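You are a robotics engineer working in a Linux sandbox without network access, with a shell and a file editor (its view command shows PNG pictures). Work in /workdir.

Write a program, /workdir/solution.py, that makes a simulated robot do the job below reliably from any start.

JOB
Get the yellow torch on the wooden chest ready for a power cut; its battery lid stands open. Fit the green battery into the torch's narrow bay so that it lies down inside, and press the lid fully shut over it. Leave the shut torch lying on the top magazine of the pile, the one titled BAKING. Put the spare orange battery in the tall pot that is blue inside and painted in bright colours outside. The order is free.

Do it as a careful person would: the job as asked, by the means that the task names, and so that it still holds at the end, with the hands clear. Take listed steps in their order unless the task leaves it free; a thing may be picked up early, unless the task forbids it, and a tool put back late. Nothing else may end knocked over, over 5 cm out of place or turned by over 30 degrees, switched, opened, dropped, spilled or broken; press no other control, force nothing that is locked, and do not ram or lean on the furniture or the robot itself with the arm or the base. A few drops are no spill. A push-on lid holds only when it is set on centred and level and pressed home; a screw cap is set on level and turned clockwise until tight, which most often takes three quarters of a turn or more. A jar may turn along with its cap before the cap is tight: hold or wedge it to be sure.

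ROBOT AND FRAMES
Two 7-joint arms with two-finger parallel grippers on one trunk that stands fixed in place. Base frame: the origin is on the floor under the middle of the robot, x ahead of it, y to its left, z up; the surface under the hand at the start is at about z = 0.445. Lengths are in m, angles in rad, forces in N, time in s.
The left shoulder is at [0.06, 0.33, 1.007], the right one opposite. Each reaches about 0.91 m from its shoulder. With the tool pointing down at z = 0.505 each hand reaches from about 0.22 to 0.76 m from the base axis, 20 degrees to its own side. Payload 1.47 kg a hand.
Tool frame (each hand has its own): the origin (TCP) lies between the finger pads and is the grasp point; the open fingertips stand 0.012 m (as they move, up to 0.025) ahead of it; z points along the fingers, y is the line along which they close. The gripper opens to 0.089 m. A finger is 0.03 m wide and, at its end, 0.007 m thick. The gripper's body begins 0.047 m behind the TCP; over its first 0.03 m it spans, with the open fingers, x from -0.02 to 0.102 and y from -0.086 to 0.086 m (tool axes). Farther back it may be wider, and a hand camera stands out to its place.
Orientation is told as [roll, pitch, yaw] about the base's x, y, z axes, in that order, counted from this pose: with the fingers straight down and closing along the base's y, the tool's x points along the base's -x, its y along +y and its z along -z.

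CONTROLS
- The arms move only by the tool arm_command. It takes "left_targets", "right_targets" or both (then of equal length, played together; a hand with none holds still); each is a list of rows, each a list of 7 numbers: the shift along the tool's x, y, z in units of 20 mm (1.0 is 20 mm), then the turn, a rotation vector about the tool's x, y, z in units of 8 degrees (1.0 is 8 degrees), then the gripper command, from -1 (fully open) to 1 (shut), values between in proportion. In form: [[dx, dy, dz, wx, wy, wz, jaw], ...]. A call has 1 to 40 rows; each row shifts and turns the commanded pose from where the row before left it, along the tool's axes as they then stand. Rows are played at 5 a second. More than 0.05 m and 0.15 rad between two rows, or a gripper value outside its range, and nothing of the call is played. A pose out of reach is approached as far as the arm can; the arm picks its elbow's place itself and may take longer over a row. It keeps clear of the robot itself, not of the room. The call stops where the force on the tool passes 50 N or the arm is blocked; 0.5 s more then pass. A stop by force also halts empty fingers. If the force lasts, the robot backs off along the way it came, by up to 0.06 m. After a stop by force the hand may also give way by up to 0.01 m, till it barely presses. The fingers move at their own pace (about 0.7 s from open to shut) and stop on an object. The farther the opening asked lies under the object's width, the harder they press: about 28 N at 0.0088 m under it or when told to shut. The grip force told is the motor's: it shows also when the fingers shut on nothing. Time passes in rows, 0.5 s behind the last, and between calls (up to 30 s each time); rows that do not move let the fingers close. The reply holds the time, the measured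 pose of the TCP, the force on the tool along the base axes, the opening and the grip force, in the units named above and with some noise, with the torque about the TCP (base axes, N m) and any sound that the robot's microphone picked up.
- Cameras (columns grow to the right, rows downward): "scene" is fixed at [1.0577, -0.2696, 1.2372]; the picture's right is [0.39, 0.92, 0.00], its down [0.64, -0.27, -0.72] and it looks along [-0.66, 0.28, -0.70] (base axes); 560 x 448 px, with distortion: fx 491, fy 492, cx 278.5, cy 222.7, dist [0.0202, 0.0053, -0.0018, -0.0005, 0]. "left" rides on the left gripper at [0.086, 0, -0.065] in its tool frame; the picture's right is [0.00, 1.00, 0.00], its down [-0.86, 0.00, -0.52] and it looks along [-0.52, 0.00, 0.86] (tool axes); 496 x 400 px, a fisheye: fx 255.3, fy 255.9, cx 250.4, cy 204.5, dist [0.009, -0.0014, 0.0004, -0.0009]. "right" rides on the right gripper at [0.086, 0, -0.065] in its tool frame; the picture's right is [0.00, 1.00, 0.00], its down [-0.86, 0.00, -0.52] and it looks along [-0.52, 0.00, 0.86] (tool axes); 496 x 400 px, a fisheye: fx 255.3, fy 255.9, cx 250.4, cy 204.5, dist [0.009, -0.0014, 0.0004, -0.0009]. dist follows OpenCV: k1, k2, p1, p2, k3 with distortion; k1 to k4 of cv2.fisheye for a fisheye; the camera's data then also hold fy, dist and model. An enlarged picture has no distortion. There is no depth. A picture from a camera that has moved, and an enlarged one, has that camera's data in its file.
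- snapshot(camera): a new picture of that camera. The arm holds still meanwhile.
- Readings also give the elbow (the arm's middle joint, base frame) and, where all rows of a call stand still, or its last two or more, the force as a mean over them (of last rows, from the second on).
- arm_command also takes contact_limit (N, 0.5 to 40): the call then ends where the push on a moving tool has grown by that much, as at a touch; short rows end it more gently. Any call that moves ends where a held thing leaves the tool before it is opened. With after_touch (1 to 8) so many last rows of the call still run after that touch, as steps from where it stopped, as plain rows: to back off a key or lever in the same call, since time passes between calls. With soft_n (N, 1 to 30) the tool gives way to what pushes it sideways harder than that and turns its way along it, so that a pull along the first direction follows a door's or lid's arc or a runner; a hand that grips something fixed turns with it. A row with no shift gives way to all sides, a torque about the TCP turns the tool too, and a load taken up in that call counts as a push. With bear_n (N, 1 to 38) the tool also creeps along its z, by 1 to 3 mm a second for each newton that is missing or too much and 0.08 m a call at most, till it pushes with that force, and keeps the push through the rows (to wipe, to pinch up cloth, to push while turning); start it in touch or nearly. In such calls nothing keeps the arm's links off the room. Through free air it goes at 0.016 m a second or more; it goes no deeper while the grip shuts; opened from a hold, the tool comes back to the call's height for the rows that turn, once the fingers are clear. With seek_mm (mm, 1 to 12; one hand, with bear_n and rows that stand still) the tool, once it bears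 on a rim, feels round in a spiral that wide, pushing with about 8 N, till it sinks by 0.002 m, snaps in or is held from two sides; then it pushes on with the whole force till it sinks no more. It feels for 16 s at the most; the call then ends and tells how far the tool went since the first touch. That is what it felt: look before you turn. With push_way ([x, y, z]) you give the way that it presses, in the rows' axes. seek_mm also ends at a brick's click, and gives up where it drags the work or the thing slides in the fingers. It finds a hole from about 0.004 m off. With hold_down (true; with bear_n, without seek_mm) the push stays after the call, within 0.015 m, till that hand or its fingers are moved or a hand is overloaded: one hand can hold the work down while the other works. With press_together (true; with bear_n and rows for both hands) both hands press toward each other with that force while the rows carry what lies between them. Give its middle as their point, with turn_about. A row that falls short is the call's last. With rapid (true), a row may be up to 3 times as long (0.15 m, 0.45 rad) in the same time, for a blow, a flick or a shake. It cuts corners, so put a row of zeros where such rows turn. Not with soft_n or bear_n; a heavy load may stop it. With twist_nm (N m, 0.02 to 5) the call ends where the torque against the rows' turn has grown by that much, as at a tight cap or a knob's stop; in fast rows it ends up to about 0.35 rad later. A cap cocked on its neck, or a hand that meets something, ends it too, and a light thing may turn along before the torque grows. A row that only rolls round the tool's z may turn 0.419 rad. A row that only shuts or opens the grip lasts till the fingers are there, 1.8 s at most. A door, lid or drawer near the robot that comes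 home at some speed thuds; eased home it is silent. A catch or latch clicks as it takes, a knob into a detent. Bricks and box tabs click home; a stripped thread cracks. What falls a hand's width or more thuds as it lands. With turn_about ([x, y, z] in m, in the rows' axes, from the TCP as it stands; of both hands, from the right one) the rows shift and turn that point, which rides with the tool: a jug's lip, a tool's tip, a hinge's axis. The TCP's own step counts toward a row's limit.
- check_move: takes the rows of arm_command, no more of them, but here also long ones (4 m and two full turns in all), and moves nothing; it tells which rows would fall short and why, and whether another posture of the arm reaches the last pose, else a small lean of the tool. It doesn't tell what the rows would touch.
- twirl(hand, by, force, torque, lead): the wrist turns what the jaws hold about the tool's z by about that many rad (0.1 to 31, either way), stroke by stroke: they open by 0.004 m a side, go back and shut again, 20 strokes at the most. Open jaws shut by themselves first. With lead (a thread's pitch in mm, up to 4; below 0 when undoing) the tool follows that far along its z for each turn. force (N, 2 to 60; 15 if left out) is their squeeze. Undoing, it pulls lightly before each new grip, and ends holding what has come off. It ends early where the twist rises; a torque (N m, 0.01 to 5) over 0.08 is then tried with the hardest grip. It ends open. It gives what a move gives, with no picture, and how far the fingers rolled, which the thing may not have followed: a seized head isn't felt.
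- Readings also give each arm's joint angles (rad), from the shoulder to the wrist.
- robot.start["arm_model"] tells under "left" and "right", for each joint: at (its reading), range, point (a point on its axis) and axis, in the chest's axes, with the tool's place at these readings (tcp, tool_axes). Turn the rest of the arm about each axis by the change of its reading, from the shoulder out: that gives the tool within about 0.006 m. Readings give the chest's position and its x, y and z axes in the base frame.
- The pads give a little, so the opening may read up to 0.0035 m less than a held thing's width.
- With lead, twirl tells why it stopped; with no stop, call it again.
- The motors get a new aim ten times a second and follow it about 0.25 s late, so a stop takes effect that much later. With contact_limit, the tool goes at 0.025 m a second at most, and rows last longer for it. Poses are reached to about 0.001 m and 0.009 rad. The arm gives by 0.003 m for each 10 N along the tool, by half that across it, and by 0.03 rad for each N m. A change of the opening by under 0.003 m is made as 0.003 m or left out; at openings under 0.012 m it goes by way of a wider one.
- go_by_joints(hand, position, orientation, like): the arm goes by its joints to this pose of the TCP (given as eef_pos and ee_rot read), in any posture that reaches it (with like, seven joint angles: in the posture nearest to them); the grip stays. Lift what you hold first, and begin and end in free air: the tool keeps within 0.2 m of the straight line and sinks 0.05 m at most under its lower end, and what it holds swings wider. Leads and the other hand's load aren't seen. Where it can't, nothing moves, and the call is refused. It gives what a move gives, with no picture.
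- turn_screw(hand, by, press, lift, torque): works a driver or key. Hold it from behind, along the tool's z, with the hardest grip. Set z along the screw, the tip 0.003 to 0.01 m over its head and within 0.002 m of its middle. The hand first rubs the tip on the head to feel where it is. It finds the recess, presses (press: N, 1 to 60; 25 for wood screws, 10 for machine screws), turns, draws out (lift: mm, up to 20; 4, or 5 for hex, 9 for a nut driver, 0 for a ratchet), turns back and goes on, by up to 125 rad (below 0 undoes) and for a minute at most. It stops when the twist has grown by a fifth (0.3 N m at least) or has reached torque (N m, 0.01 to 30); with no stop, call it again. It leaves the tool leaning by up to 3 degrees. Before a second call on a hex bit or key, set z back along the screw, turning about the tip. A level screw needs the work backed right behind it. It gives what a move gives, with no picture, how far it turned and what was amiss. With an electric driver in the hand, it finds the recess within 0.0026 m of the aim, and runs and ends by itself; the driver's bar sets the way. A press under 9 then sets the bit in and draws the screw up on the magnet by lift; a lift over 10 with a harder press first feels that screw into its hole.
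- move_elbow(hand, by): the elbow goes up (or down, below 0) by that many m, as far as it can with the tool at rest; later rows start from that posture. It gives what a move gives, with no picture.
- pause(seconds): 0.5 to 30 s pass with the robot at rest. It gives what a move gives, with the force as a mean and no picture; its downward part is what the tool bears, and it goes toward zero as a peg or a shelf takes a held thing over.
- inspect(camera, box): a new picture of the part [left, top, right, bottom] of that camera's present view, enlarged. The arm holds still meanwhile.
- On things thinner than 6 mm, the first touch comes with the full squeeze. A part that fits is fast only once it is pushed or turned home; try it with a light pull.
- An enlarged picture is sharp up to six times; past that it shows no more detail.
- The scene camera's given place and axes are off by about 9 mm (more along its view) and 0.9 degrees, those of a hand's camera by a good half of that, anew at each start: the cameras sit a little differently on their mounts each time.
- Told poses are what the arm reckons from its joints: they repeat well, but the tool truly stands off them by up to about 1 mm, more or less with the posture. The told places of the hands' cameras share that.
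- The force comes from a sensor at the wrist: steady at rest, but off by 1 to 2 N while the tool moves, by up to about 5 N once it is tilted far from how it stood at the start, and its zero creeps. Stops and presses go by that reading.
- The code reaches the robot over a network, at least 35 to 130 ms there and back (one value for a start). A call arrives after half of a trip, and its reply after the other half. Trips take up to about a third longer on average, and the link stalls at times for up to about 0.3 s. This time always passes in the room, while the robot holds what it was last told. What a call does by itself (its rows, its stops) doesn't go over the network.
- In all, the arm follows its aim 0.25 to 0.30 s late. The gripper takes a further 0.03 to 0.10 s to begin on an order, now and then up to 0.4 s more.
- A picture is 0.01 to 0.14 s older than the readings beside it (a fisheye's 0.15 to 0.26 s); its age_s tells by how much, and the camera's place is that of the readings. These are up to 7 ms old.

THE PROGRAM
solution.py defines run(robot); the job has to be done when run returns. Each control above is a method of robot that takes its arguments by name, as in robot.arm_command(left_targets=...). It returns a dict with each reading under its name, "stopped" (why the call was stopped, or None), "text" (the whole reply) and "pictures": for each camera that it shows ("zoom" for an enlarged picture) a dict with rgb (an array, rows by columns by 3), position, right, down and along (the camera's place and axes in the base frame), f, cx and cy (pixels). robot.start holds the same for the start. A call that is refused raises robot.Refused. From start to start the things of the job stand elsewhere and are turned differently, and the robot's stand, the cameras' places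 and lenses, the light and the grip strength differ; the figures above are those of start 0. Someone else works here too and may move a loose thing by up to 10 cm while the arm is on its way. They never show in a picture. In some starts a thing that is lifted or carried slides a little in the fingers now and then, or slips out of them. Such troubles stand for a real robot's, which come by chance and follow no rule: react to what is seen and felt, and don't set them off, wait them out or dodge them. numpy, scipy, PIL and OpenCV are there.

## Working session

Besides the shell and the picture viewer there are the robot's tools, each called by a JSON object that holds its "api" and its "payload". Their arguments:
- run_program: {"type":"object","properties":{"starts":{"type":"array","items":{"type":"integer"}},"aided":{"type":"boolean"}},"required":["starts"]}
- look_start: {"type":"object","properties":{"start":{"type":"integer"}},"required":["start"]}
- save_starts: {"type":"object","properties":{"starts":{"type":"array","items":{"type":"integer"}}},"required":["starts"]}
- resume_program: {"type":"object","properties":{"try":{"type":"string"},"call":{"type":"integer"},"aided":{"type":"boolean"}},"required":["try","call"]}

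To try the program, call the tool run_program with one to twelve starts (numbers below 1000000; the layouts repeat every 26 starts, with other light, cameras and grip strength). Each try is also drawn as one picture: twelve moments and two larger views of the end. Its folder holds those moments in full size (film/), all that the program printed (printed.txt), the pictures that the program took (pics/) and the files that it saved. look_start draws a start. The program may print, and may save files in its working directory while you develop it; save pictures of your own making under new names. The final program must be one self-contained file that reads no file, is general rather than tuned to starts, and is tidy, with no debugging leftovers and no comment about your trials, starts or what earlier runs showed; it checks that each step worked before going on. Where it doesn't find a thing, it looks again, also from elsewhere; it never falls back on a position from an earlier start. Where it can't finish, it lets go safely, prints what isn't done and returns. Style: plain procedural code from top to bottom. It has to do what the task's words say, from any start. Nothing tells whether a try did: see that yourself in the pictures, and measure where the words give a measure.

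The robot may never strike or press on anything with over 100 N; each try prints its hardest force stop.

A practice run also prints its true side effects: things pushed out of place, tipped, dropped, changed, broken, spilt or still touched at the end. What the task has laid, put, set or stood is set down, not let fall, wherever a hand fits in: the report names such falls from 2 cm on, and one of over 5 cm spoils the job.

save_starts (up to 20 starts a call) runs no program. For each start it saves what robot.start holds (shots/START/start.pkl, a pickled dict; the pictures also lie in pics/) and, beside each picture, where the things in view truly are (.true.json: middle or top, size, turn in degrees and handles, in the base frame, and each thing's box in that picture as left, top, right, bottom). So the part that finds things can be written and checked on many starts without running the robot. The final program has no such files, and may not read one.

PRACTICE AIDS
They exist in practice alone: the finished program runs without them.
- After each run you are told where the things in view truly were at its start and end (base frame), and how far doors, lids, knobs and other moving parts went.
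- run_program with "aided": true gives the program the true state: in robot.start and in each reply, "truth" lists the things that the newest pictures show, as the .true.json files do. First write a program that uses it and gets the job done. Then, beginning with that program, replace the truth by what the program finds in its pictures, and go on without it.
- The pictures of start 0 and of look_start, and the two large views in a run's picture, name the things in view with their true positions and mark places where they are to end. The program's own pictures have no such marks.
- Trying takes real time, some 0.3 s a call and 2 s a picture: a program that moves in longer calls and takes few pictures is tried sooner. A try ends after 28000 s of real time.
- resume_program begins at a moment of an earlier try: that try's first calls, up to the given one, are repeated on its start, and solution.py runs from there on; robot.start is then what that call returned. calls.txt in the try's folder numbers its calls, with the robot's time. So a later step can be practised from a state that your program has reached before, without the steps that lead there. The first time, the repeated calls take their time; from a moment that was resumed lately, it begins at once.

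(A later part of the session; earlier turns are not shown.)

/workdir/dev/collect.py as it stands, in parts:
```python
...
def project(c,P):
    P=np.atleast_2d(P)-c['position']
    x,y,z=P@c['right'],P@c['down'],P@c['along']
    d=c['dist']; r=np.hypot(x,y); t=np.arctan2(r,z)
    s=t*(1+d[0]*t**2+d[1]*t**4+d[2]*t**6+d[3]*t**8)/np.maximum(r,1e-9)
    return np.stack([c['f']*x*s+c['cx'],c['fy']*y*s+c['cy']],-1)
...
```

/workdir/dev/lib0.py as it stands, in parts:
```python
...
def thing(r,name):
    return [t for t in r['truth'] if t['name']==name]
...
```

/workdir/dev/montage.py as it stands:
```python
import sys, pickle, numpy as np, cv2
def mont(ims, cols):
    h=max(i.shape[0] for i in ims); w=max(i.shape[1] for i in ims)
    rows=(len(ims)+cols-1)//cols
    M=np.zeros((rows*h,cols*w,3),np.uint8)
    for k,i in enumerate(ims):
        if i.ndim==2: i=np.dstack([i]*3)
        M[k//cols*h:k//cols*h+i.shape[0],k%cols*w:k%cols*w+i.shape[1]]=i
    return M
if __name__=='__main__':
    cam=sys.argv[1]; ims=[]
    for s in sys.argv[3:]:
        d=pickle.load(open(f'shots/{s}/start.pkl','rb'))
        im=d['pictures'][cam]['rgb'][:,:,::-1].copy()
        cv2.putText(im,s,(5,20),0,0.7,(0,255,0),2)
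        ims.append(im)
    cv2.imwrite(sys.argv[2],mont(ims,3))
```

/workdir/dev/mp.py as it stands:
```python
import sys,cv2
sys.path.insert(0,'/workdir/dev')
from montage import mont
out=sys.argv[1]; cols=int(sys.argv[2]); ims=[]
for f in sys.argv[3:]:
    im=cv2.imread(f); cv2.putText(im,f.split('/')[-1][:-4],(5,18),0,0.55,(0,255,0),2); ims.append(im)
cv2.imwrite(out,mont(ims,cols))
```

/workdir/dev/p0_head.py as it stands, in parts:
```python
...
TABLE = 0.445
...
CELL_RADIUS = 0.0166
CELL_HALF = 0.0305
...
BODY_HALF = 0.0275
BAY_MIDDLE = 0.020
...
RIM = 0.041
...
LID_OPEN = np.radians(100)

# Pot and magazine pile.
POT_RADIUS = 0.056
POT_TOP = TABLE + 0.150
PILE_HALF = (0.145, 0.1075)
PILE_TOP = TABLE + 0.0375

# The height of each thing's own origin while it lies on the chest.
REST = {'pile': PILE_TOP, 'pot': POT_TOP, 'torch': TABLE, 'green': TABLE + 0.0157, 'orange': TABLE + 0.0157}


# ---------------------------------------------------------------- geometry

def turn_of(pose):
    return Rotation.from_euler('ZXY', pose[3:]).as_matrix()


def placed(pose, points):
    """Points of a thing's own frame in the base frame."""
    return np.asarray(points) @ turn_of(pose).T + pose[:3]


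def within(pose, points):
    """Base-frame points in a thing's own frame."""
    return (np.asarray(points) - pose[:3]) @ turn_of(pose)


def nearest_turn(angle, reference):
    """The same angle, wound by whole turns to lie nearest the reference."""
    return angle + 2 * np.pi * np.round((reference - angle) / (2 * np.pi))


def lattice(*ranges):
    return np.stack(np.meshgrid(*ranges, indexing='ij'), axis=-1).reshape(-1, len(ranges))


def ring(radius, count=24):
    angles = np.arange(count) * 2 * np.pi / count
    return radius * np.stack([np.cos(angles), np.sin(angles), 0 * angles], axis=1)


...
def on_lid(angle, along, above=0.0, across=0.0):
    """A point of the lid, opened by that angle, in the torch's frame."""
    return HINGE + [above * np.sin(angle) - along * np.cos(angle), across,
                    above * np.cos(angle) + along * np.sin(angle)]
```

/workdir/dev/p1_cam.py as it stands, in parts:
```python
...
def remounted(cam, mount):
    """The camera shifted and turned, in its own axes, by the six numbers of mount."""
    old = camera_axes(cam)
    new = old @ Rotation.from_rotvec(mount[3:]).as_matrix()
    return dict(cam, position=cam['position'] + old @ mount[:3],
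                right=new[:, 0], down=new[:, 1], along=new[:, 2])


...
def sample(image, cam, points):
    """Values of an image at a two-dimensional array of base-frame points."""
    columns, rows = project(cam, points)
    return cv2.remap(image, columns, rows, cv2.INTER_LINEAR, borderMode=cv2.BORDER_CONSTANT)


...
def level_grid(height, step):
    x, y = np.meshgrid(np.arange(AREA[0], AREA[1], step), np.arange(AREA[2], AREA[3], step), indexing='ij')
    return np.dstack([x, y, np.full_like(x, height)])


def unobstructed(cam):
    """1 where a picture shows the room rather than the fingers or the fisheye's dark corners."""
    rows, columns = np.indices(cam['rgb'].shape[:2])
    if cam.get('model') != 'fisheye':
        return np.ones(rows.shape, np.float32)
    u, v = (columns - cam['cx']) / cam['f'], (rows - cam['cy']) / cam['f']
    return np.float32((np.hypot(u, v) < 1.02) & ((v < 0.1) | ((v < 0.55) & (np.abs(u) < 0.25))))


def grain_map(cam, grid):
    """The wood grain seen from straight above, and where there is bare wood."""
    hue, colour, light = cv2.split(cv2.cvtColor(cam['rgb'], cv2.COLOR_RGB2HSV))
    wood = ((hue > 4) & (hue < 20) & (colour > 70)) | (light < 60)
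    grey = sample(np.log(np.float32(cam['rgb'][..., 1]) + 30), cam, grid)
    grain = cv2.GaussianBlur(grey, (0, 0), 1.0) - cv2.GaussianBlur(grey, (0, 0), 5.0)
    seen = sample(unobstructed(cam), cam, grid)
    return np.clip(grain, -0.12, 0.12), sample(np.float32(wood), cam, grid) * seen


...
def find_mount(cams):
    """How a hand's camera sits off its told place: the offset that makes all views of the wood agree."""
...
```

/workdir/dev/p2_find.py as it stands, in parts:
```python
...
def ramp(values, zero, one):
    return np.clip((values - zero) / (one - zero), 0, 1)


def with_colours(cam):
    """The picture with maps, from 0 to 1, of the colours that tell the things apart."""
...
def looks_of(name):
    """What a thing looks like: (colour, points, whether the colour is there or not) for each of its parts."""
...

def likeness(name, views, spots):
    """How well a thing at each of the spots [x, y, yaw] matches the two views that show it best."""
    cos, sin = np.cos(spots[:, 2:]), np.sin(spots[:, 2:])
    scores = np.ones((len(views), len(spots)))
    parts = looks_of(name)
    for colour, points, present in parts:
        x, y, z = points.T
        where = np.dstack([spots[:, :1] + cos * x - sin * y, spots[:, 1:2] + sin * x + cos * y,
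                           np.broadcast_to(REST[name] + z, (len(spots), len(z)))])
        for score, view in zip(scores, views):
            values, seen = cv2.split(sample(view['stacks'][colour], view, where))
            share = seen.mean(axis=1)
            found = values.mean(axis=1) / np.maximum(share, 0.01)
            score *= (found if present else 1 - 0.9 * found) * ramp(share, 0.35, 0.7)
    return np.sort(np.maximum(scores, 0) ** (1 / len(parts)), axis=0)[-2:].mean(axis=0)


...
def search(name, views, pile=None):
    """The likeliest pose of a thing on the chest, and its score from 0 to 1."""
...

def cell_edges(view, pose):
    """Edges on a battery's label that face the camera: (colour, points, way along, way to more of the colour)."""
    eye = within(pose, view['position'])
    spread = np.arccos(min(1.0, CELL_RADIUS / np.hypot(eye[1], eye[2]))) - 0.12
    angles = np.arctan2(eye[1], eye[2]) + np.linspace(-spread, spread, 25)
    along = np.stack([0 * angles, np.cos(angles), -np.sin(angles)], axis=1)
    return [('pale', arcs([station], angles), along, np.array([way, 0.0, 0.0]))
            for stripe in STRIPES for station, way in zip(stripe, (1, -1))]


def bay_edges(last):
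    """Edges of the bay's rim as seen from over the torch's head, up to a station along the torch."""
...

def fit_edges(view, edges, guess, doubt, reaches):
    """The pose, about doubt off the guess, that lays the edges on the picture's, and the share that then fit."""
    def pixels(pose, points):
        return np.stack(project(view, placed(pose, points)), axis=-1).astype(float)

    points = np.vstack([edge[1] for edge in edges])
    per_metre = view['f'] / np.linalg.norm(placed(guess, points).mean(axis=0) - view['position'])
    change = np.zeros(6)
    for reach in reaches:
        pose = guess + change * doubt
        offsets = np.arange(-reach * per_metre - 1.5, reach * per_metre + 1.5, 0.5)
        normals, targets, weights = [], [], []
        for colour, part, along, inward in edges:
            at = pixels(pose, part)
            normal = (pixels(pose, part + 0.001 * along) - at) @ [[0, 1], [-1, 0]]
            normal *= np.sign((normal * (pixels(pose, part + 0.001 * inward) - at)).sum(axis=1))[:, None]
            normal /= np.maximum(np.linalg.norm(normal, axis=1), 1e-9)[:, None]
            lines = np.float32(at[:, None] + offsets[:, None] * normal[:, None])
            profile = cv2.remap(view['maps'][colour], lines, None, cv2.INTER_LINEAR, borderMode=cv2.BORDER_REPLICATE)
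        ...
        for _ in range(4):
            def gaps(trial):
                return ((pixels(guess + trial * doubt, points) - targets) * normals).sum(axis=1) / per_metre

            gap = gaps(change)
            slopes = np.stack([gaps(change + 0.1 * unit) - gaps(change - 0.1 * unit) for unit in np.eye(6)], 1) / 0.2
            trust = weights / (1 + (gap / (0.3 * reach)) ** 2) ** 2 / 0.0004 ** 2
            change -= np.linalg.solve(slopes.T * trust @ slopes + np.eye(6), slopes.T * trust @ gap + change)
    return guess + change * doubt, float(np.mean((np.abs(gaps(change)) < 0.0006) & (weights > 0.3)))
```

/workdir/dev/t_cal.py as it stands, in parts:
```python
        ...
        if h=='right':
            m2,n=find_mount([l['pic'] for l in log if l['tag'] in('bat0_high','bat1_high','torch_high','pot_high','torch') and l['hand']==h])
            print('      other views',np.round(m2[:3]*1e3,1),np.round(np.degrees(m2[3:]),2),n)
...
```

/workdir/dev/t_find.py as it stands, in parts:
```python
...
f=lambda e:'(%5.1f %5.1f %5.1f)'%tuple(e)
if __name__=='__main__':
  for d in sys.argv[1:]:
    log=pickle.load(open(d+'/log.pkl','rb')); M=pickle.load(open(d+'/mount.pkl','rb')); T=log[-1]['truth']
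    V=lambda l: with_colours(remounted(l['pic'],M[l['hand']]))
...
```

View /workdir/dev/m1.png

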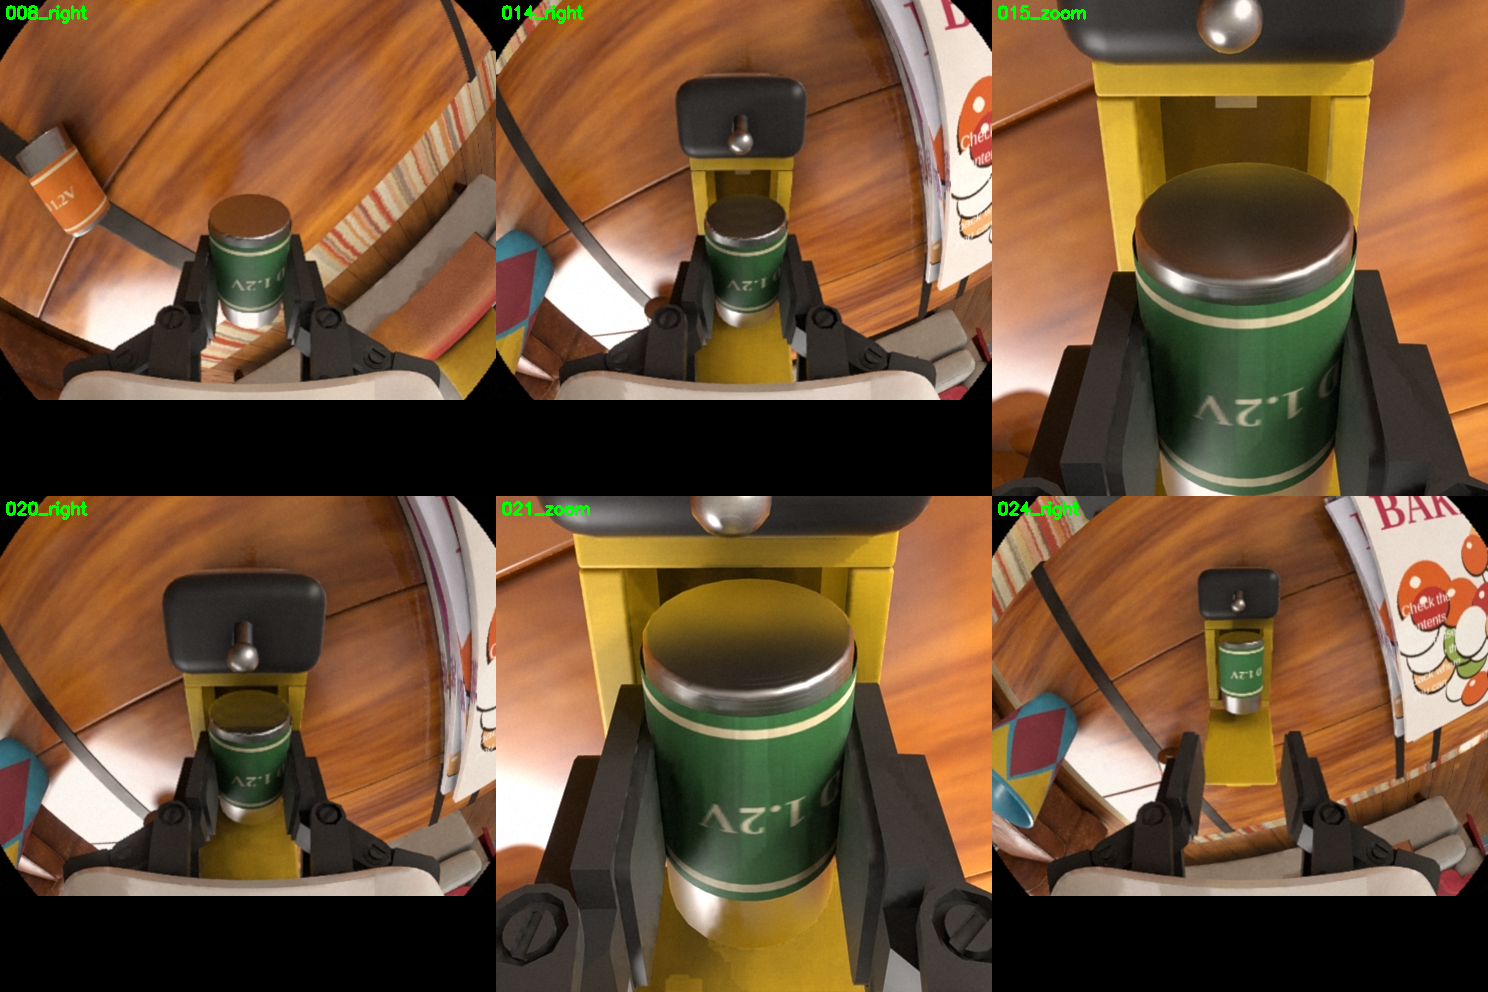

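```bash
cd /workdir && python -c "
import pickle,numpy as np
d=pickle.load(open('shots/0/start.pkl','rb'))
m=d['arm_model']
for h in m:
    print(h)
    v=m[h]
    if isinstance(v,dict):
        for k,x in v.items():
            if isinstance(x,list) and isinstance(x[0],dict):
                for j in x: print('  ',j)
            else: print('  ',k,x)
    else: print(v)
"; cut -c1-200 runs/007_start0/printed.txt | grep -v "^    torch " | head -120
```

```text
left
   at [-0.56217, 0.61418, 0.88645, 1.8387, -0.57282, 0.96761, -2.56581]
   range [[-3.05433, 3.05433], [-2.02458, 2.05949], [-3.05433, 3.05433], [-0.05236, 3.15905], [-3.05433, 3.05433], [-1.65806, 3.10669], [-3.05433, 3.05433]]
   point [[0.06, 0.33, 0.0], [0.06, 0.33, 0.0], [0.2029, 0.42, 0.2395], [0.2475, 0.4, 0.2203], [0.5379, 0.2618, 0.0795], [0.5379, 0.2618, 0.0795], [0.6017, 0.2204, -0.0175]]
   axis [[0.0, 0.0, -1.0], [-0.533, 0.8461, 0.0], [-0.4876, -0.3072, -0.8173], [0.1988, 0.8724, -0.4465], [-0.6907, 0.448, 0.5677], [0.5439, 0.8391, -0.0004], [0.0007, 0.0, 1.0]]
   slides [False, False, False, False, False, False, False]
   tcp [0.6016, 0.2204, -0.1673]
   tool_axes [[-1.0, -0.0006, 0.0007], [-0.0006, 1.0, 0.0], [-0.0007, 0.0, -1.0]]
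right
   at [-0.73356, 0.58887, 1.11195, 2.05094, -0.6716, 0.92607, -2.3932]
   range [[-3.05433, 3.05433], [-2.02458, 2.05949], [-3.05433, 3.05433], [-0.05236, 3.15905], [-3.05433, 3.05433], [-1.65806, 3.10669], [-3.05433, 3.05433]]
   point [[0.06, -0.33, 0.0], [0.06, -0.33, 0.0], [0.1809, -0.4389, 0.2437], [0.2268, -0.4169, 0.2307], [0.4866, -0.2413, 0.0728], [0.4866, -0.2413, 0.0728], [0.5421, -0.1896, -0.0243]]
   axis [[0.0, 0.0, 1.0], [0.6695, 0.7428, 0.0], [0.4126, -0.3718, 0.8316], [-0.2573, 0.8282, 0.4979], [0.5845, 0.5437, -0.6023], [-0.6803, 0.733, 0.0015], [-0.0023, 0.0, -1.0]]
   slides [False, False, False, False, False, False, False]
   tcp [0.5417, -0.1896, -0.1741]
   tool_axes [[-1.0, 0.0002, 0.0023], [0.0002, 1.0, 0.0], [-0.0023, 0.0, -1.0]]
move right [0.489  0.041  0.5442] err [-0.0003  0.0003  0.0001] 0.007 stop None F [-0.4, 0.0, -0.1] op 0.0 22.5 t 32.7 q [0.244, 1.279, 0.511, 1.527, -0.96, 0.609, -1.447]
move right [0.489  0.041  0.4942] err [0.0033 0.0027 0.0116] 0.006 stop None F [-3.9, -3.0, 18.7] op 0.0 22.4 t 36.9 q [0.283, 1.391, 0.48, 1.414, -0.967, 0.581, -1.463]
    rechargeable [0.493, 0.045, 0.466] -114.0 16 [0.447, 0.486]
    battery lid  [0.536, 0.022, 0.532] 100.0
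    rechargeable [0.596, -0.106, 0.461] 64.0 0 [0.445, 0.476]
move right [0.489 0.041 0.62 ] err [-0.0033 -0.003  -0.0107] 0.008 stop None F [-0.4, -0.3, -0.5] op 0.0 22.5 t 38.8 q [0.178, 1.11, 0.585, 1.669, -0.932, 0.672, -1.449]
move right [0.5727 0.0037 0.6242] err [0.0001 0.0016 0.0002] 0.005 stop None F [-0.6, 0.4, 0.2] op 0.0 22.8 t 40.1 q [0.101, 1.183, 0.609, 1.452, -0.848, 0.78, -1.689]
move right [0.5727 0.0037 0.5722] err [0.0003 0.0003 0.0001] 0.003 stop None F [0.4, -0.1, 0.1] op 0.0 23.1 t 41.4 q [0.147, 1.304, 0.557, 1.36, -0.873, 0.726, -1.689]
move right [0.5538 0.0121 0.5726] err [0.0009 0.0006 0.0003] 0.005 stop None F [0.0, -0.4, 0.4] op 0.0 22.8 t 42.8 q [0.161, 1.276, 0.548, 1.421, -0.887, 0.7, -1.637]
    battery lid  [0.53, 0.024, 0.532] 92.5
move right [0.5444 0.0163 0.5742] err [0.0004 0.0007 0.0002] 0.004 stop None F [0.2, -0.1, 0.5] op 0.0 23.3 t 43.9 q [0.168, 1.258, 0.546, 1.454, -0.894, 0.688, -1.609]
    battery lid  [0.524, 0.027, 0.532] 83.6
move right [0.53   0.0226 0.5732] err [-0.0002  0.0007  0.0003] 0.005 stop None F [-0.1, -0.3, 0.1] op 0.0 22.6 t 45.2 q [0.183, 1.241, 0.539, 1.494, -0.906, 0.667, -1.567]
    battery lid  [0.515, 0.031, 0.53] 69.6
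move right [0.5165 0.0287 0.5682] err [0.0004 0.001  0.0004] 0.003 stop None F [0.2, -0.1, 0.0] op 0.0 22.3 t 46.6 q [0.201, 1.239, 0.531, 1.517, -0.916, 0.646, -1.531]
    battery lid  [0.507, 0.034, 0.526] 57.0
move right [0.5045 0.034  0.5595] err [ 0.0006  0.0008 -0.0001] 0.004 stop None F [0.2, -0.4, -0.1] op 0.0 22.5 t 47.9 q [0.223, 1.25, 0.517, 1.527, -0.93, 0.625, -1.497]
    battery lid  [0.5, 0.037, 0.52] 43.7
move right [0.4951 0.0382 0.5477] err [0.     0.0015 0.0006] 0.004 stop None F [0.0, -0.3, 0.1] op 0.0 22.3 t 49.2 q [0.246, 1.269, 0.501, 1.524, -0.942, 0.604, -1.471]
    battery lid  [0.495, 0.039, 0.513] 31.7
move right [0.4887 0.0411 0.5336] err [0.0006 0.0005 0.0001] 0.003 stop None F [-0.3, 0.2, 0.2] op 0.0 22.5 t 50.5 q [0.265, 1.299, 0.485, 1.506, -0.953, 0.585, -1.454]
    battery lid  [0.491, 0.041, 0.503] 17.5
move right [0.4877 0.0415 0.5222] err [0.0004 0.0007 0.0008] 0.003 stop None F [0.3, -0.2, 0.2] op 0.0 22.7 t 51.9 q [0.278, 1.328, 0.475, 1.482, -0.956, 0.576, -1.454]
[]
    battery lid  [0.49, 0.042, 0.496] 7.1
move right [0.4877 0.0415 0.5192] err [-0.      0.0006  0.0004] 0.003 stop None F [-0.2, -0.6, -0.1] op 0.0 23.0 t 53.1 q [0.264, 1.346, 0.496, 1.471, -0.991, 0.588, -1.438]
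[]
    battery lid  [0.489, 0.042, 0.493] 3.8
move right [0.4877 0.0415 0.5162] err [0.0003 0.0011 0.0023] 0.004 stop None F [-1.1, -1.6, 3.3] op 0.0 22.1 t 54.2 q [0.264, 1.351, 0.496, 1.466, -0.99, 0.588, -1.443]
[]
    battery lid  [0.489, 0.042, 0.493] 3.0
move right [0.4877 0.0415 0.5142] err [0.0011 0.002  0.0041] 0.005 stop None F [-1.7, -2.5, 7.3] op 0.0 22.0 t 55.1 q [0.264, 1.354, 0.497, 1.459, -0.986, 0.59, -1.449]
[]
    battery lid  [0.49, 0.043, 0.493] 2.8
move right [0.4877 0.0415 0.5122] err [0.0014 0.0024 0.0059] 0.007 stop None F [-2.6, -2.8, 9.4] op 0.0 22.3 t 55.9 q [0.264, 1.356, 0.499, 1.457, -0.986, 0.592, -1.452]
[]
    battery lid  [0.49, 0.043, 0.492] 2.7
move right [0.4877 0.0415 0.5102] err [0.0012 0.0022 0.0066] 0.008 stop None F [-4.6, -4.9, 21.4] op 0.0 21.7 t 57.2 q [0.26, 1.363, 0.503, 1.45, -0.979, 0.595, -1.459]
[]
    battery lid  [0.49, 0.044, 0.492] 2.0
move right [0.4877 0.0415 0.5082] err [0.0018 0.0031 0.0069] 0.013 stop None F [-6.8, -4.8, 33.7] op 0.0 22.2 t 58.4 q [0.272, 1.361, 0.489, 1.452, -0.993, 0.578, -1.433]
['heard: click']
    battery lid  [0.491, 0.044, 0.49] -0.0
move right [0.489 0.041 0.62 ] err [-0.0037 -0.0029 -0.0126] 0.013 stop None F [0.1, -0.6, 0.0] op 0.089 0.0 t 60.3 q [0.192, 1.105, 0.564, 1.674, -0.932, 0.654, -1.433]
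    rechargeable [0.495, 0.049, 0.466] -114.0 16 [0.447, 0.486]
    battery lid  [0.492, 0.046, 0.491] -0.0
    rechargeable [0.596, -0.106, 0.461] 64.0 0 [0.445, 0.476]
move right [ 0.596  -0.106   0.6307] err [0.0002 0.0005 0.0001] 0.007 stop None F [-0.2, 0.4, -0.2] op 0.0547 0.1 t 63.6 q [0.073, 0.998, 0.353, 1.648, -0.545, 0.599, -0.375]
move right [ 0.596  -0.106   0.6307] err [-0.0003  0.0005 -0.0003] 0.006 stop None F [0.4, 0.0, -0.1] op 0.0547 0.0 t 66.8 q [0.339, 0.948, 0.059, 1.674, -0.089, 0.529, 0.908]
move right [ 0.596  -0.106   0.4743] err [-0.0002  0.0004 -0.0001] 0.006 stop None F [0.1, -0.1, 0.3] op 0.0547 0.1 t 69.2 q [0.361, 1.403, 0.037, 1.325, -0.082, 0.419, 0.895]
grip right 0 0.0326 27.8 [0.2, -0.2, 0.5]
move right [ 0.596  -0.106   0.6607] err [-0.0004  0.0002 -0.001 ] 0.007 stop None F [0.0, -0.4, -1.1] op 0.0326 27.9 t 72.9 q [0.332, 0.873, 0.07, 1.707, -0.094, 0.571, 0.908]
move right [ 0.458 -0.235  0.665] err [0.0001 0.0009 0.0001] 0.005 stop None F [0.1, 0.2, -1.1] op 0.0326 28.3 t 75.3 q [0.166, 0.529, 0.049, 2.419, -0.112, 0.201, 0.771]
move right [ 0.458 -0.235  0.555] err [0.0007 0.0016 0.0084] 0.005 stop stopped in row 23 (right hand): the force on the tool changed by as mu F [-0.6, -0.5, 0.6] op 0.0326 27.6 t 80.6 q [0.211, 0.88,
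    rechargeable [0.495, 0.049, 0.466] -114.0 16 [0.447, 0.486]
    rechargeable [0.459, -0.233, 0.549] 64.0 4 [0.532, 0.566]
    painted pot [0.458, -0.235, 0.52] 95.0 0 [0.445, 0.595]
move right [ 0.4587 -0.2334  0.5674] err [-0.0001 -0.0003 -0.0001] 0.005 stop None F [-0.2, 0.0, -0.7] op 0.0326 27.7 t 81.4 q [0.223, 0.866, -0.005, 2.278, -0.108, -0.005, 0.782]
grip right 0.037 0.0365 0.1 [-0.1, 0.0, 0.1]
clock: 83.2
left_eef_pos: [0.3999, 0.4199, 0.8396]
left_ee_rot: [0.0, 0.0, 0.797]
left_ft_force: [-0.3, 0.0, 0.1]
left_mean force: [-0.33, 0.05, 0.16]
left_ft_torque: [-0.01, -0.04, 0.0]
left_opening: 0.089
left_finger_force: 0.0
left_joint angles: [-1.105, -0.264, 0.867, 2.63, 0.311, 0.707, -2.836]
left_elbow: [0.0761, 0.2729, 1.2992]
right_eef_pos: [0.4581, -0.2346, 0.5674]
right_ee_rot: [0.0, 0.004, 2.69]
right_ft_force: [-0.1, 0.0, 0.1]
right_mean force: [-0.16, -0.01, 0.12]
right_ft_torque: [0.0, -0.02, -0.01]
right_opening: 0.0365
right_finger_force: 0.1
right_joint angles: [0.222, 0.866, -0.003, 2.279, -0.11, -0.007, 0.78]
right_elbow: [0.3109, -0.274, 1.157]
right joints allow a turn about the tool's z of: [3.316, -4.712]
chest position: [0.0, 0.0, 1.0069]
chest axes: [[1.0, 0.0, 0.0], [0.0, 1.0, 0.0], [0.0, 0.0, 1.0]]
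move right [ 0.458 -0.235  0.695] err [-0.0015 -0.0008  0.    ] 0.004 stop None F [0.0, -0.2, 0.0] op 0.0365 0.0 t 84.7 q [0.175, 0.422, 0.045, 2.459, -0.082, 0.257, 0.749]
    rechargeable [0.495, 0.049, 0.466] -114.0 16 [0.447, 0.486]
    rechargeable [0.457, -0.236, 0.465] 70.0 36 [0.442, 0.487]
    painted pot [0.458, -0.235, 0.52] 95.0 0 [0.445, 0.595]
```

```bash
cd /workdir && P=runs/007_start0/pics && python dev/mp.py dev/m1.png 3 $P/050_right.png $P/087_right.png $P/088_zoom.png $P/099_right.png $P/106_right.png $P/107_zoom.png
```

```text
(no output)
```

View /workdir/dev/m1.png

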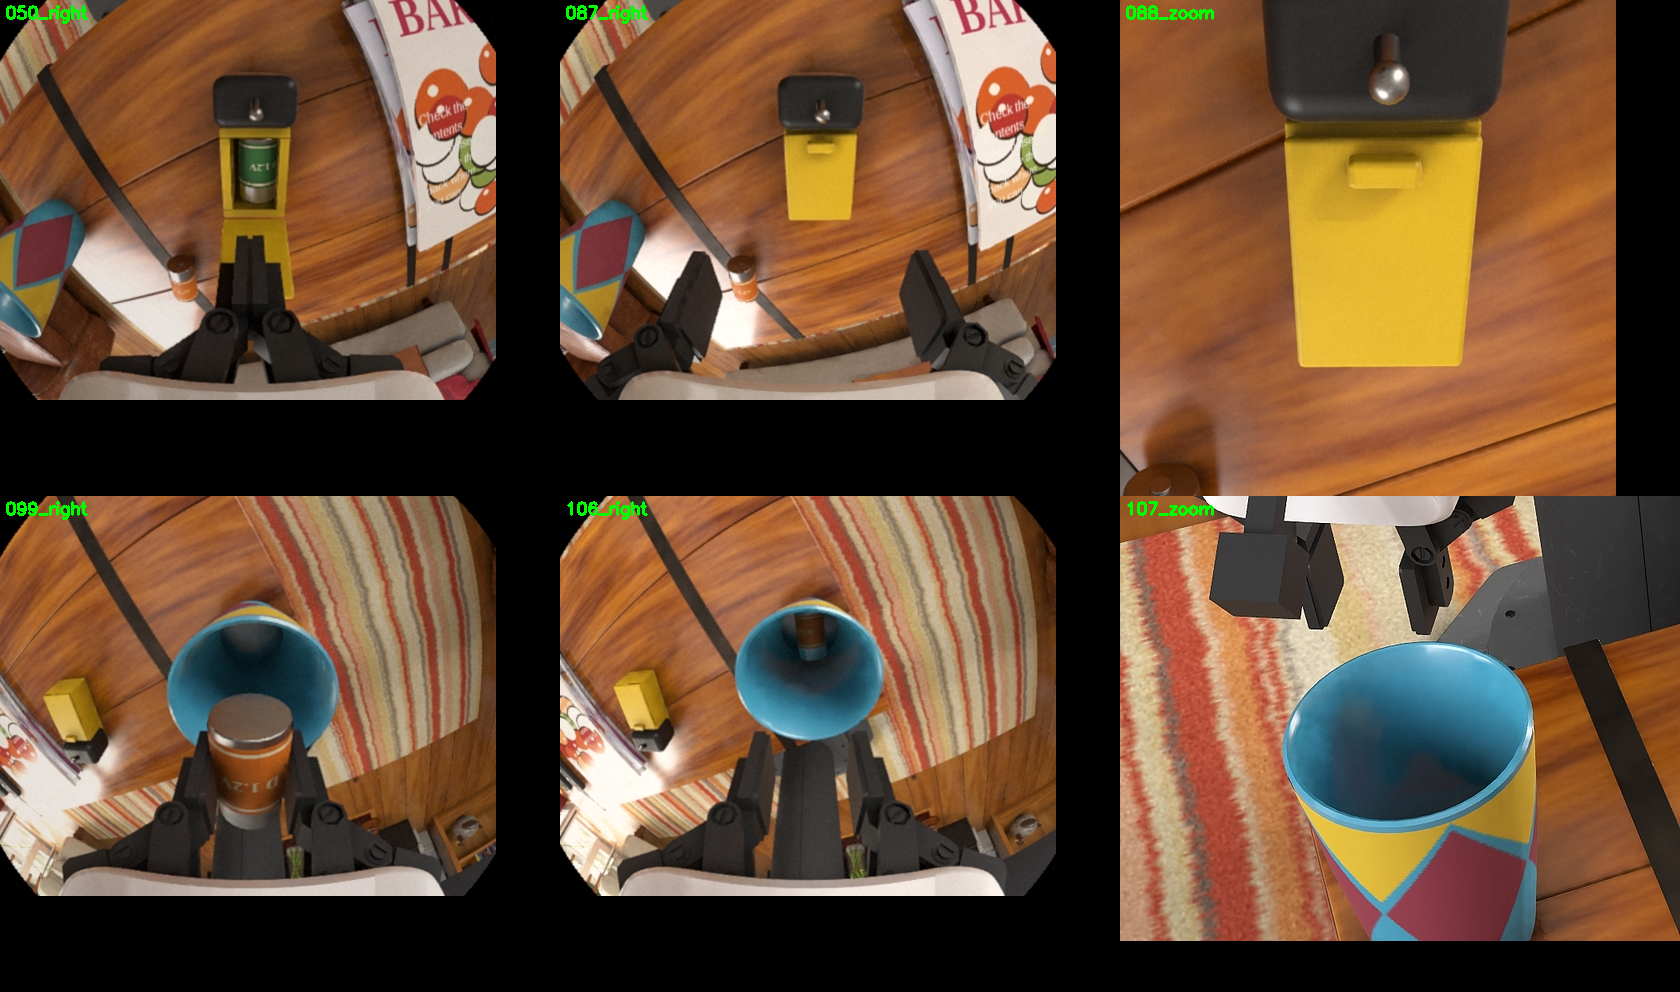

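```bash
cd /workdir && cat > dev/t_x.py <<'EOF'
import sys,pickle,time
sys.argv=sys.argv[:1]
exec(open('dev/t_find.py').read().replace("__main__","no"))
sys.path.insert(0,'dev')
from montage import mont
ims=[]
d='runs/008_start2'
log=pickle.load(open(d+'/log.pkl','rb')); M=pickle.load(open(d+'/mount.pkl','rb')); T=log[-1]['truth']
for l in log:
    if l['tag']=='bat0_high':
        v=with_colours(remounted(l['pic'],M[l['hand']])); t=time.time(); p,s=search('torch',[v]); print(p,s,T['torch'],time.time()-t)
        im=v['rgb'][...,::-1].copy()
        for c,pts,pr in looks_of('torch'):
            for x,y in zip(*project(v,placed(p,pts))): cv2.circle(im,(int(x),int(y)),1,(0,255,0) if pr else (0,0,255),-1)
        ims.append(im)
for d in ('runs/009_start8','runs/009_start3','runs/009_start11'):
  log=pickle.load(open(d+'/log.pkl','rb')); M=pickle.load(open(d+'/mount.pkl','rb')); T=log[-1]['truth']
  c=np.array(T['painted pot']['centre']); n=0
  for l in log:
    if l['tag'] in('survey','bat0','bat1','torch'):
        v=remounted(l['pic'],M[l['hand']]); x,y=project(v,c[None])
        if 90<x[0]<406 and 70<y[0]<230 and np.linalg.norm(v['position'][:2]-c[:2])>0.15 and n<2:
            n+=1
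            im=cv2.resize(v['rgb'][...,::-1],None,fx=3,fy=3,interpolation=cv2.INTER_CUBIC)
            for z,r in ((.595,.056),(.52,.046),(.445,.036)):
                for a,b in zip(*project(v,ring(r,40)+[c[0],c[1],z])): cv2.circle(im,(int(a*3+1),int(b*3+1)),1,(0,255,0),-1)
            a,b=int(x[0]*3),int(y[0]*3); ims.append(im[max(0,b-200):b+200,max(0,a-248):a+248].copy())
cv2.imwrite('dev/m1.png',mont(ims[:6],3))
EOF
python dev/t_x.py
```

```text
[ 0.30455556 -0.06831944  0.445       5.75958653  0.          0.        ] 0.8768907379909836 {'name': 'torch', 'centre': [0.307, -0.058, 0.473], 'size': [0.062, 0.124, 0.056], 'yaw': 132.0, 'tilt': 0, 'foot_top_z': [0.445, 0.501]} 0.0711362361907959
```

View /workdir/dev/m1.png

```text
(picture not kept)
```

```bash
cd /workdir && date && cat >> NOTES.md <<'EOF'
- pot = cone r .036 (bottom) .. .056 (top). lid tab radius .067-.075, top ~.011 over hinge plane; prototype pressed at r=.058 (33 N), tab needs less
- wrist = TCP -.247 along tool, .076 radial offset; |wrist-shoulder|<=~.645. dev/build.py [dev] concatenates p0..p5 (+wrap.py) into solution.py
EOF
python - <<'EOF'
import re
p='/workdir/dev/p0_head.py'
s=open(p).read()
s=s.replace('''# Pot and magazine pile.
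POT_RADIUS = 0.056
POT_TOP = TABLE + 0.150
PILE_HALF = (0.145, 0.1075)
PILE_TOP = TABLE + 0.0375

# The height of each thing's own origin while it lies on the chest.
REST = {'pile': PILE_TOP, 'pot': POT_TOP, 'torch': TABLE, 'green': TABLE + 0.0157, 'orange': TABLE + 0.0157}
''','''# Pot and magazine pile.
POT_RADIUS = 0.056
POT_TAPER = 0.133
POT_TOP = TABLE + 0.150
PILE_HALF = (0.145, 0.1075)
PILE_HEIGHT = 0.0375

# The height of each thing's own origin while it lies on the chest.
REST = {'pile': TABLE + PILE_HEIGHT, 'pot': POT_TOP, 'torch': TABLE,
        'green': TABLE + 0.0157, 'orange': TABLE + 0.0157}

# Hands: their side, the height at which they clear everything, and the poses from which the left one surveys.
SIDE = {'left': 1, 'right': -1}
OPEN = 0.089
HIGH = 0.66
PARK = (0.40, 0.46, 0.85, 1.6)
SURVEY = ((0.44, 0.20, 0.82, 0.45), (0.50, 0.0, 0.72, 1.9), (0.56, 0.17, 0.77, 3.5), (0.46, 0.24, 0.71, 4.7))

# A thing counts as seen from this score on.
SEEN = 0.72

now = {}     # the newest readings
aim = {}     # each hand's commanded pose
jaws = {}    # each hand's commanded opening
mounts = {}  # each hand camera's offset from its told place
loads = {}   # for a hand that holds something: its name and its pose in the hand
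things = {}  # the pose of each thing that stands or lies free
done = set()
''')
s=s.replace('''def nearest_turn(''','''def chained(frame, pose):
    """A pose given in a thing's own frame, in the base frame."""
    pose = np.asarray(pose, float)
    return np.r_[placed(frame, pose[:3]), Rotation.from_matrix(turn_of(frame) @ turn_of(pose)).as_euler('ZXY')]


def relative(frame, pose):
    """A base-frame pose in a thing's own frame."""
    return np.r_[within(frame, pose[:3]), Rotation.from_matrix(turn_of(frame).T @ turn_of(pose)).as_euler('ZXY')]


def inverse(pose):
    return relative(pose, np.zeros(6))


def upright(point, yaw=0.0):
    return np.r_[point, yaw, 0.0, 0.0]


def at_height(pose, height):
    return np.r_[pose[:2], height, pose[3:]]


def apart(first, second):
    """How far two poses lie apart, counting a turn by what it moves a point 5 cm out."""
    change = relative(first, second)
    return np.linalg.norm(change[:3]) + 0.05 * np.linalg.norm(change[3:])


def nearest_turn(''')
open(p,'w').write(s)

p='/workdir/dev/p1_cam.py'
s=open(p).read()
old=s[s.index('def unobstructed'):s.index('def grain_map')]
s=s.replace(old,'''def unobstructed(cam):
    """1 where a picture shows the room rather than the hand, its load or the fisheye's rim."""
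    rows, columns = np.indices(cam['rgb'].shape[:2])
    if cam.get('model') != 'fisheye':
        return np.ones(rows.shape, np.float32)
    u, v = (columns - cam['cx']) / cam['f'], (rows - cam['cy']) / cam['f']
    seen = np.uint8((np.hypot(u, v) < 1.0) & (v < 0.58))
    for points in cam['in_front']:
        cv2.fillConvexPoly(seen, cv2.convexHull(np.int32(np.stack(project(cam, points), axis=1))), 0)
    return np.float32(cv2.erode(seen, np.ones((9, 9))))


''')
open(p,'w').write(s)

p='/workdir/dev/p2_find.py'
s=open(p).read()
old=s[s.index('def likeness'):s.index('def cell_edges')]
s=s.replace(old,'''def likeness(name, views, spots, level):
    """How well a thing at each of the spots [x, y, yaw] matches the two views that show it best."""
    cos, sin = np.cos(spots[:, 2:]), np.sin(spots[:, 2:])
    scores = np.ones((len(views), len(spots)))
    parts = looks_of(name)
    for colour, points, present in parts:
        x, y, z = points.T
        where = np.dstack([spots[:, :1] + cos * x - sin * y, spots[:, 1:2] + sin * x + cos * y,
                           np.broadcast_to(level + z, (len(spots), len(z)))])
        for score, view in zip(scores, views):
            values, seen = cv2.split(sample(view['stacks'][colour], view, where))
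            share = seen.mean(axis=1)
            found = values.mean(axis=1) / np.maximum(share, 0.01)
            score *= (found if present else 1 - 0.9 * found) * ramp(share, 0.35, 0.8)
    return np.sort(np.maximum(scores, 0) ** (1 / len(parts)), axis=0)[-2:].mean(axis=0)


def over_pile(points, margin=0.015):
    if 'pile' not in things:
        return np.zeros(np.shape(points)[:-1], bool)
    return (np.abs(within(things['pile'], points))[..., :2] < np.add(PILE_HALF, margin)).all(axis=-1)


def seeds_for(name, views, level, on_pile):
    """The places where a thing's colour is strongest, and the size of its patch of colour."""
    colour, height, size = {'pot': ('blue', 0.0, 0.08), 'pile': ('white', 0.0, 0.2), 'torch': ('yellow', RIM, 0.05),
                            'green': ('green', 0.011, 0.024), 'orange': ('print', 0.011, 0.03)}[name]
    step = 0.004
    grid = level_grid(level + height, step)
    cells = int(size / step) | 1
    strength = sum(cv2.blur(sample(view['stacks'][colour], view, grid)[..., 0], (cells, cells)) for view in views)
    if name not in ('pile', 'pot'):
        strength[over_pile(grid) != on_pile] = 0
    seeds = []
    while len(seeds) < (14 if name == 'orange' or on_pile else 5) and strength.max() > 0.03:
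        i, j = np.unravel_index(strength.argmax(), strength.shape)
        seeds.append(grid[i, j, :2])
        cv2.circle(strength, (int(j), int(i)), int(0.8 * cells), 0, -1)
    return seeds, size


def search(name, views, on_pile=False):
    """The likeliest pose of a thing on the chest or on the pile, and its score from 0 to 1."""
    level = REST[name] + PILE_HEIGHT * on_pile
    seeds, size = seeds_for(name, views, level, on_pile)
    yaws = {'pot': [0.0], 'pile': np.arange(12) * np.pi / 12}.get(name, np.arange(24) * np.pi / 12)
    best, best_score = np.zeros(3), 0.0
    for seed in seeds:
        step = np.array([size / 9, size / 9, 0 if name == 'pot' else np.pi / 12])
        spots = lattice(*(middle + step[0] * np.arange(-5, 6) for middle in seed), yaws)
        for _ in range(6):
            scores = likeness(name, views, spots, level)
            spot, score = spots[scores.argmax()], scores.max()
            if score < 0.6 * best_score:
                break
            step = step / 2
            spots = spot + step * lattice(*[np.arange(-2, 3)] * 3)
        if score > best_score:
            best, best_score = spot, score
    return upright([best[0], best[1], level], best[2]), best_score


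''')
s=s.replace("pose = guess + change * doubt\n","pose = chained(guess, change * doubt)\n")
s=s.replace("return ((pixels(guess + trial * doubt, points)","return ((pixels(chained(guess, trial * doubt), points)")
s=s.replace("""    return guess + change * doubt, float(np.mean((np.abs(gaps(change)) < 0.0006) & (weights > 0.3)))""","""    return chained(guess, change * doubt), float(np.mean((np.abs(gaps(change)) < 0.0006) & (weights > 0.3)))""")
s=s.replace("def fit_edges(view, edges, guess, doubt, reaches):","def fit_edges(view, edges, guess, doubt, reaches=(0.005, 0.003, 0.0015, 0.001)):")
open(p,'w').write(s)
EOF
cat > dev/p3_room.py <<'EOF'


# ---------------------------------------------------------------- room for the hand

def fingertip(opening):
    """How far the fingertips stand ahead of the TCP."""
    return np.sqrt(0.055 ** 2 - (opening / 2 - 0.009) ** 2) - 0.030


def finger_boxes(opening):
    """Lowest and highest corners of the fingers and their links, in the hand's frame."""
    half = opening / 2
    parts = ((-fingertip(opening), 0.010, half + 0.010), (0.010, 0.030, half + 0.033),
             (0.030, 0.080, 0.054 + 0.82 * half))
    return [((-0.015, min(side * half, side * outer), low), (0.015, max(side * half, side * outer), high))
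            for side in (-1, 1) for low, high, outer in parts]


def boxes_of(name):
    """Lowest and highest corners of a thing's parts in its own frame; the part that is gripped comes first."""
    if name == 'hand':
        return [((-0.028, -0.053, 0.047), (0.028, 0.053, 0.070)), ((-0.040, -0.053, 0.070), (0.040, 0.053, 0.150)),
                ((0.030, -0.020, 0.085), (0.060, 0.020, 0.125)), ((-0.116, -0.022, 0.053), (-0.030, 0.022, 0.100))]
    if name == 'pile':
        return [((-0.157, -0.122, -PILE_HEIGHT), (0.157, 0.122, 0.0))]
    if name == 'torch':
        lid = ((0.056, -BODY_HALF, RIM), (0.082, BODY_HALF, 0.125))
        return [((-0.021, -BODY_HALF, 0.0), (0.061, BODY_HALF, 0.049)), ((-0.062, -0.031, 0.0), (-0.021, 0.031, 0.056)),
                ((-0.046, -0.007, 0.056), (-0.030, 0.007, 0.074))] + [lid] * ('lid' not in done)
    return [((-CELL_HALF, -CELL_RADIUS, -CELL_RADIUS), (CELL_HALF, CELL_RADIUS, CELL_RADIUS))]


def points_in(boxes):
    """Points about a centimetre apart that fill the boxes."""
    return np.vstack([lattice(*(np.linspace(a, b, int((b - a) / 0.014) + 2) for a, b in zip(*box))) for box in boxes])


def hand_points(opening, load=None):
    """Points that fill the hand and its load (name, pose in the hand), in the hand's frame."""
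    points = points_in(finger_boxes(opening) + boxes_of('hand'))
    return points if load is None else np.vstack([points, placed(load[1], points_in(boxes_of(load[0])))])


def clearance(poses, points, without=()):
    """How near the points come, at any of the poses, to the robot's trunk or to a thing."""
    points = np.vstack([placed(pose, points) for pose in poses])
    nearest = points[:, 0].min() - 0.15
    for name, pose in things.items():
        if name in without:
            continue
        local = within(pose, points)
        if name == 'pot':
            wall = np.hypot(local[:, 0], local[:, 1]) - POT_RADIUS - POT_TAPER * np.minimum(local[:, 2], 0)
            outside = [np.stack([wall, local[:, 2]], axis=1)]
        else:
            outside = [np.maximum(low - local, local - high) for low, high in np.array(boxes_of(name))]
        for beyond in outside:
            nearest = min(nearest, np.linalg.norm(np.maximum(beyond, 0), axis=1).min())
    return nearest


def in_reach(hand, pose):
    """Whether the wrist lies within the arm's length of the shoulder at that pose."""
    x, y, z = within(pose, [0.06, 0.33 * SIDE[hand], 1.007])
    return np.hypot(np.hypot(x, y) - 0.076, z - 0.247) < 0.637


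def wound(hand, pose):
    """The pose with its yaw wound to where the wrist has most room to turn."""
    middle = np.arctan2(pose[1] - 0.33 * SIDE[hand], pose[0] - 0.06) + SIDE[hand] * (np.pi - 0.3)
    return np.r_[pose[:3], nearest_turn(pose[3], middle), pose[4:]]


def shaft(pose):
    """Poses on the way straight down to a pose."""
    return [at_height(pose, height) for height in np.arange(pose[2], POT_TOP, 0.025)] or [pose]


def workable(hand, pose, points, without, margin=0.008):
    """Whether a hand reaches a pose and can come down to it without touching anything."""
    return in_reach(hand, pose) and clearance(shaft(pose), points, without) > margin


# ---------------------------------------------------------------- moving

def measured(hand):
    """The hand's pose as read, with its yaw wound as the wrist stands."""
    pose = np.r_[now[hand + '_eef_pos'], Rotation.from_euler('xyz', now[hand + '_ee_rot']).as_euler('ZXY')]
    twist = SIDE[hand] * now[hand + '_joint angles'][6]
    pose[3] = wound(hand, pose - [0, 0, 0, twist, 0, 0])[3] + twist
    return pose


def push_on(hand):
    """The upward force on the hand."""
    return now[hand + '_ft_force'][2]


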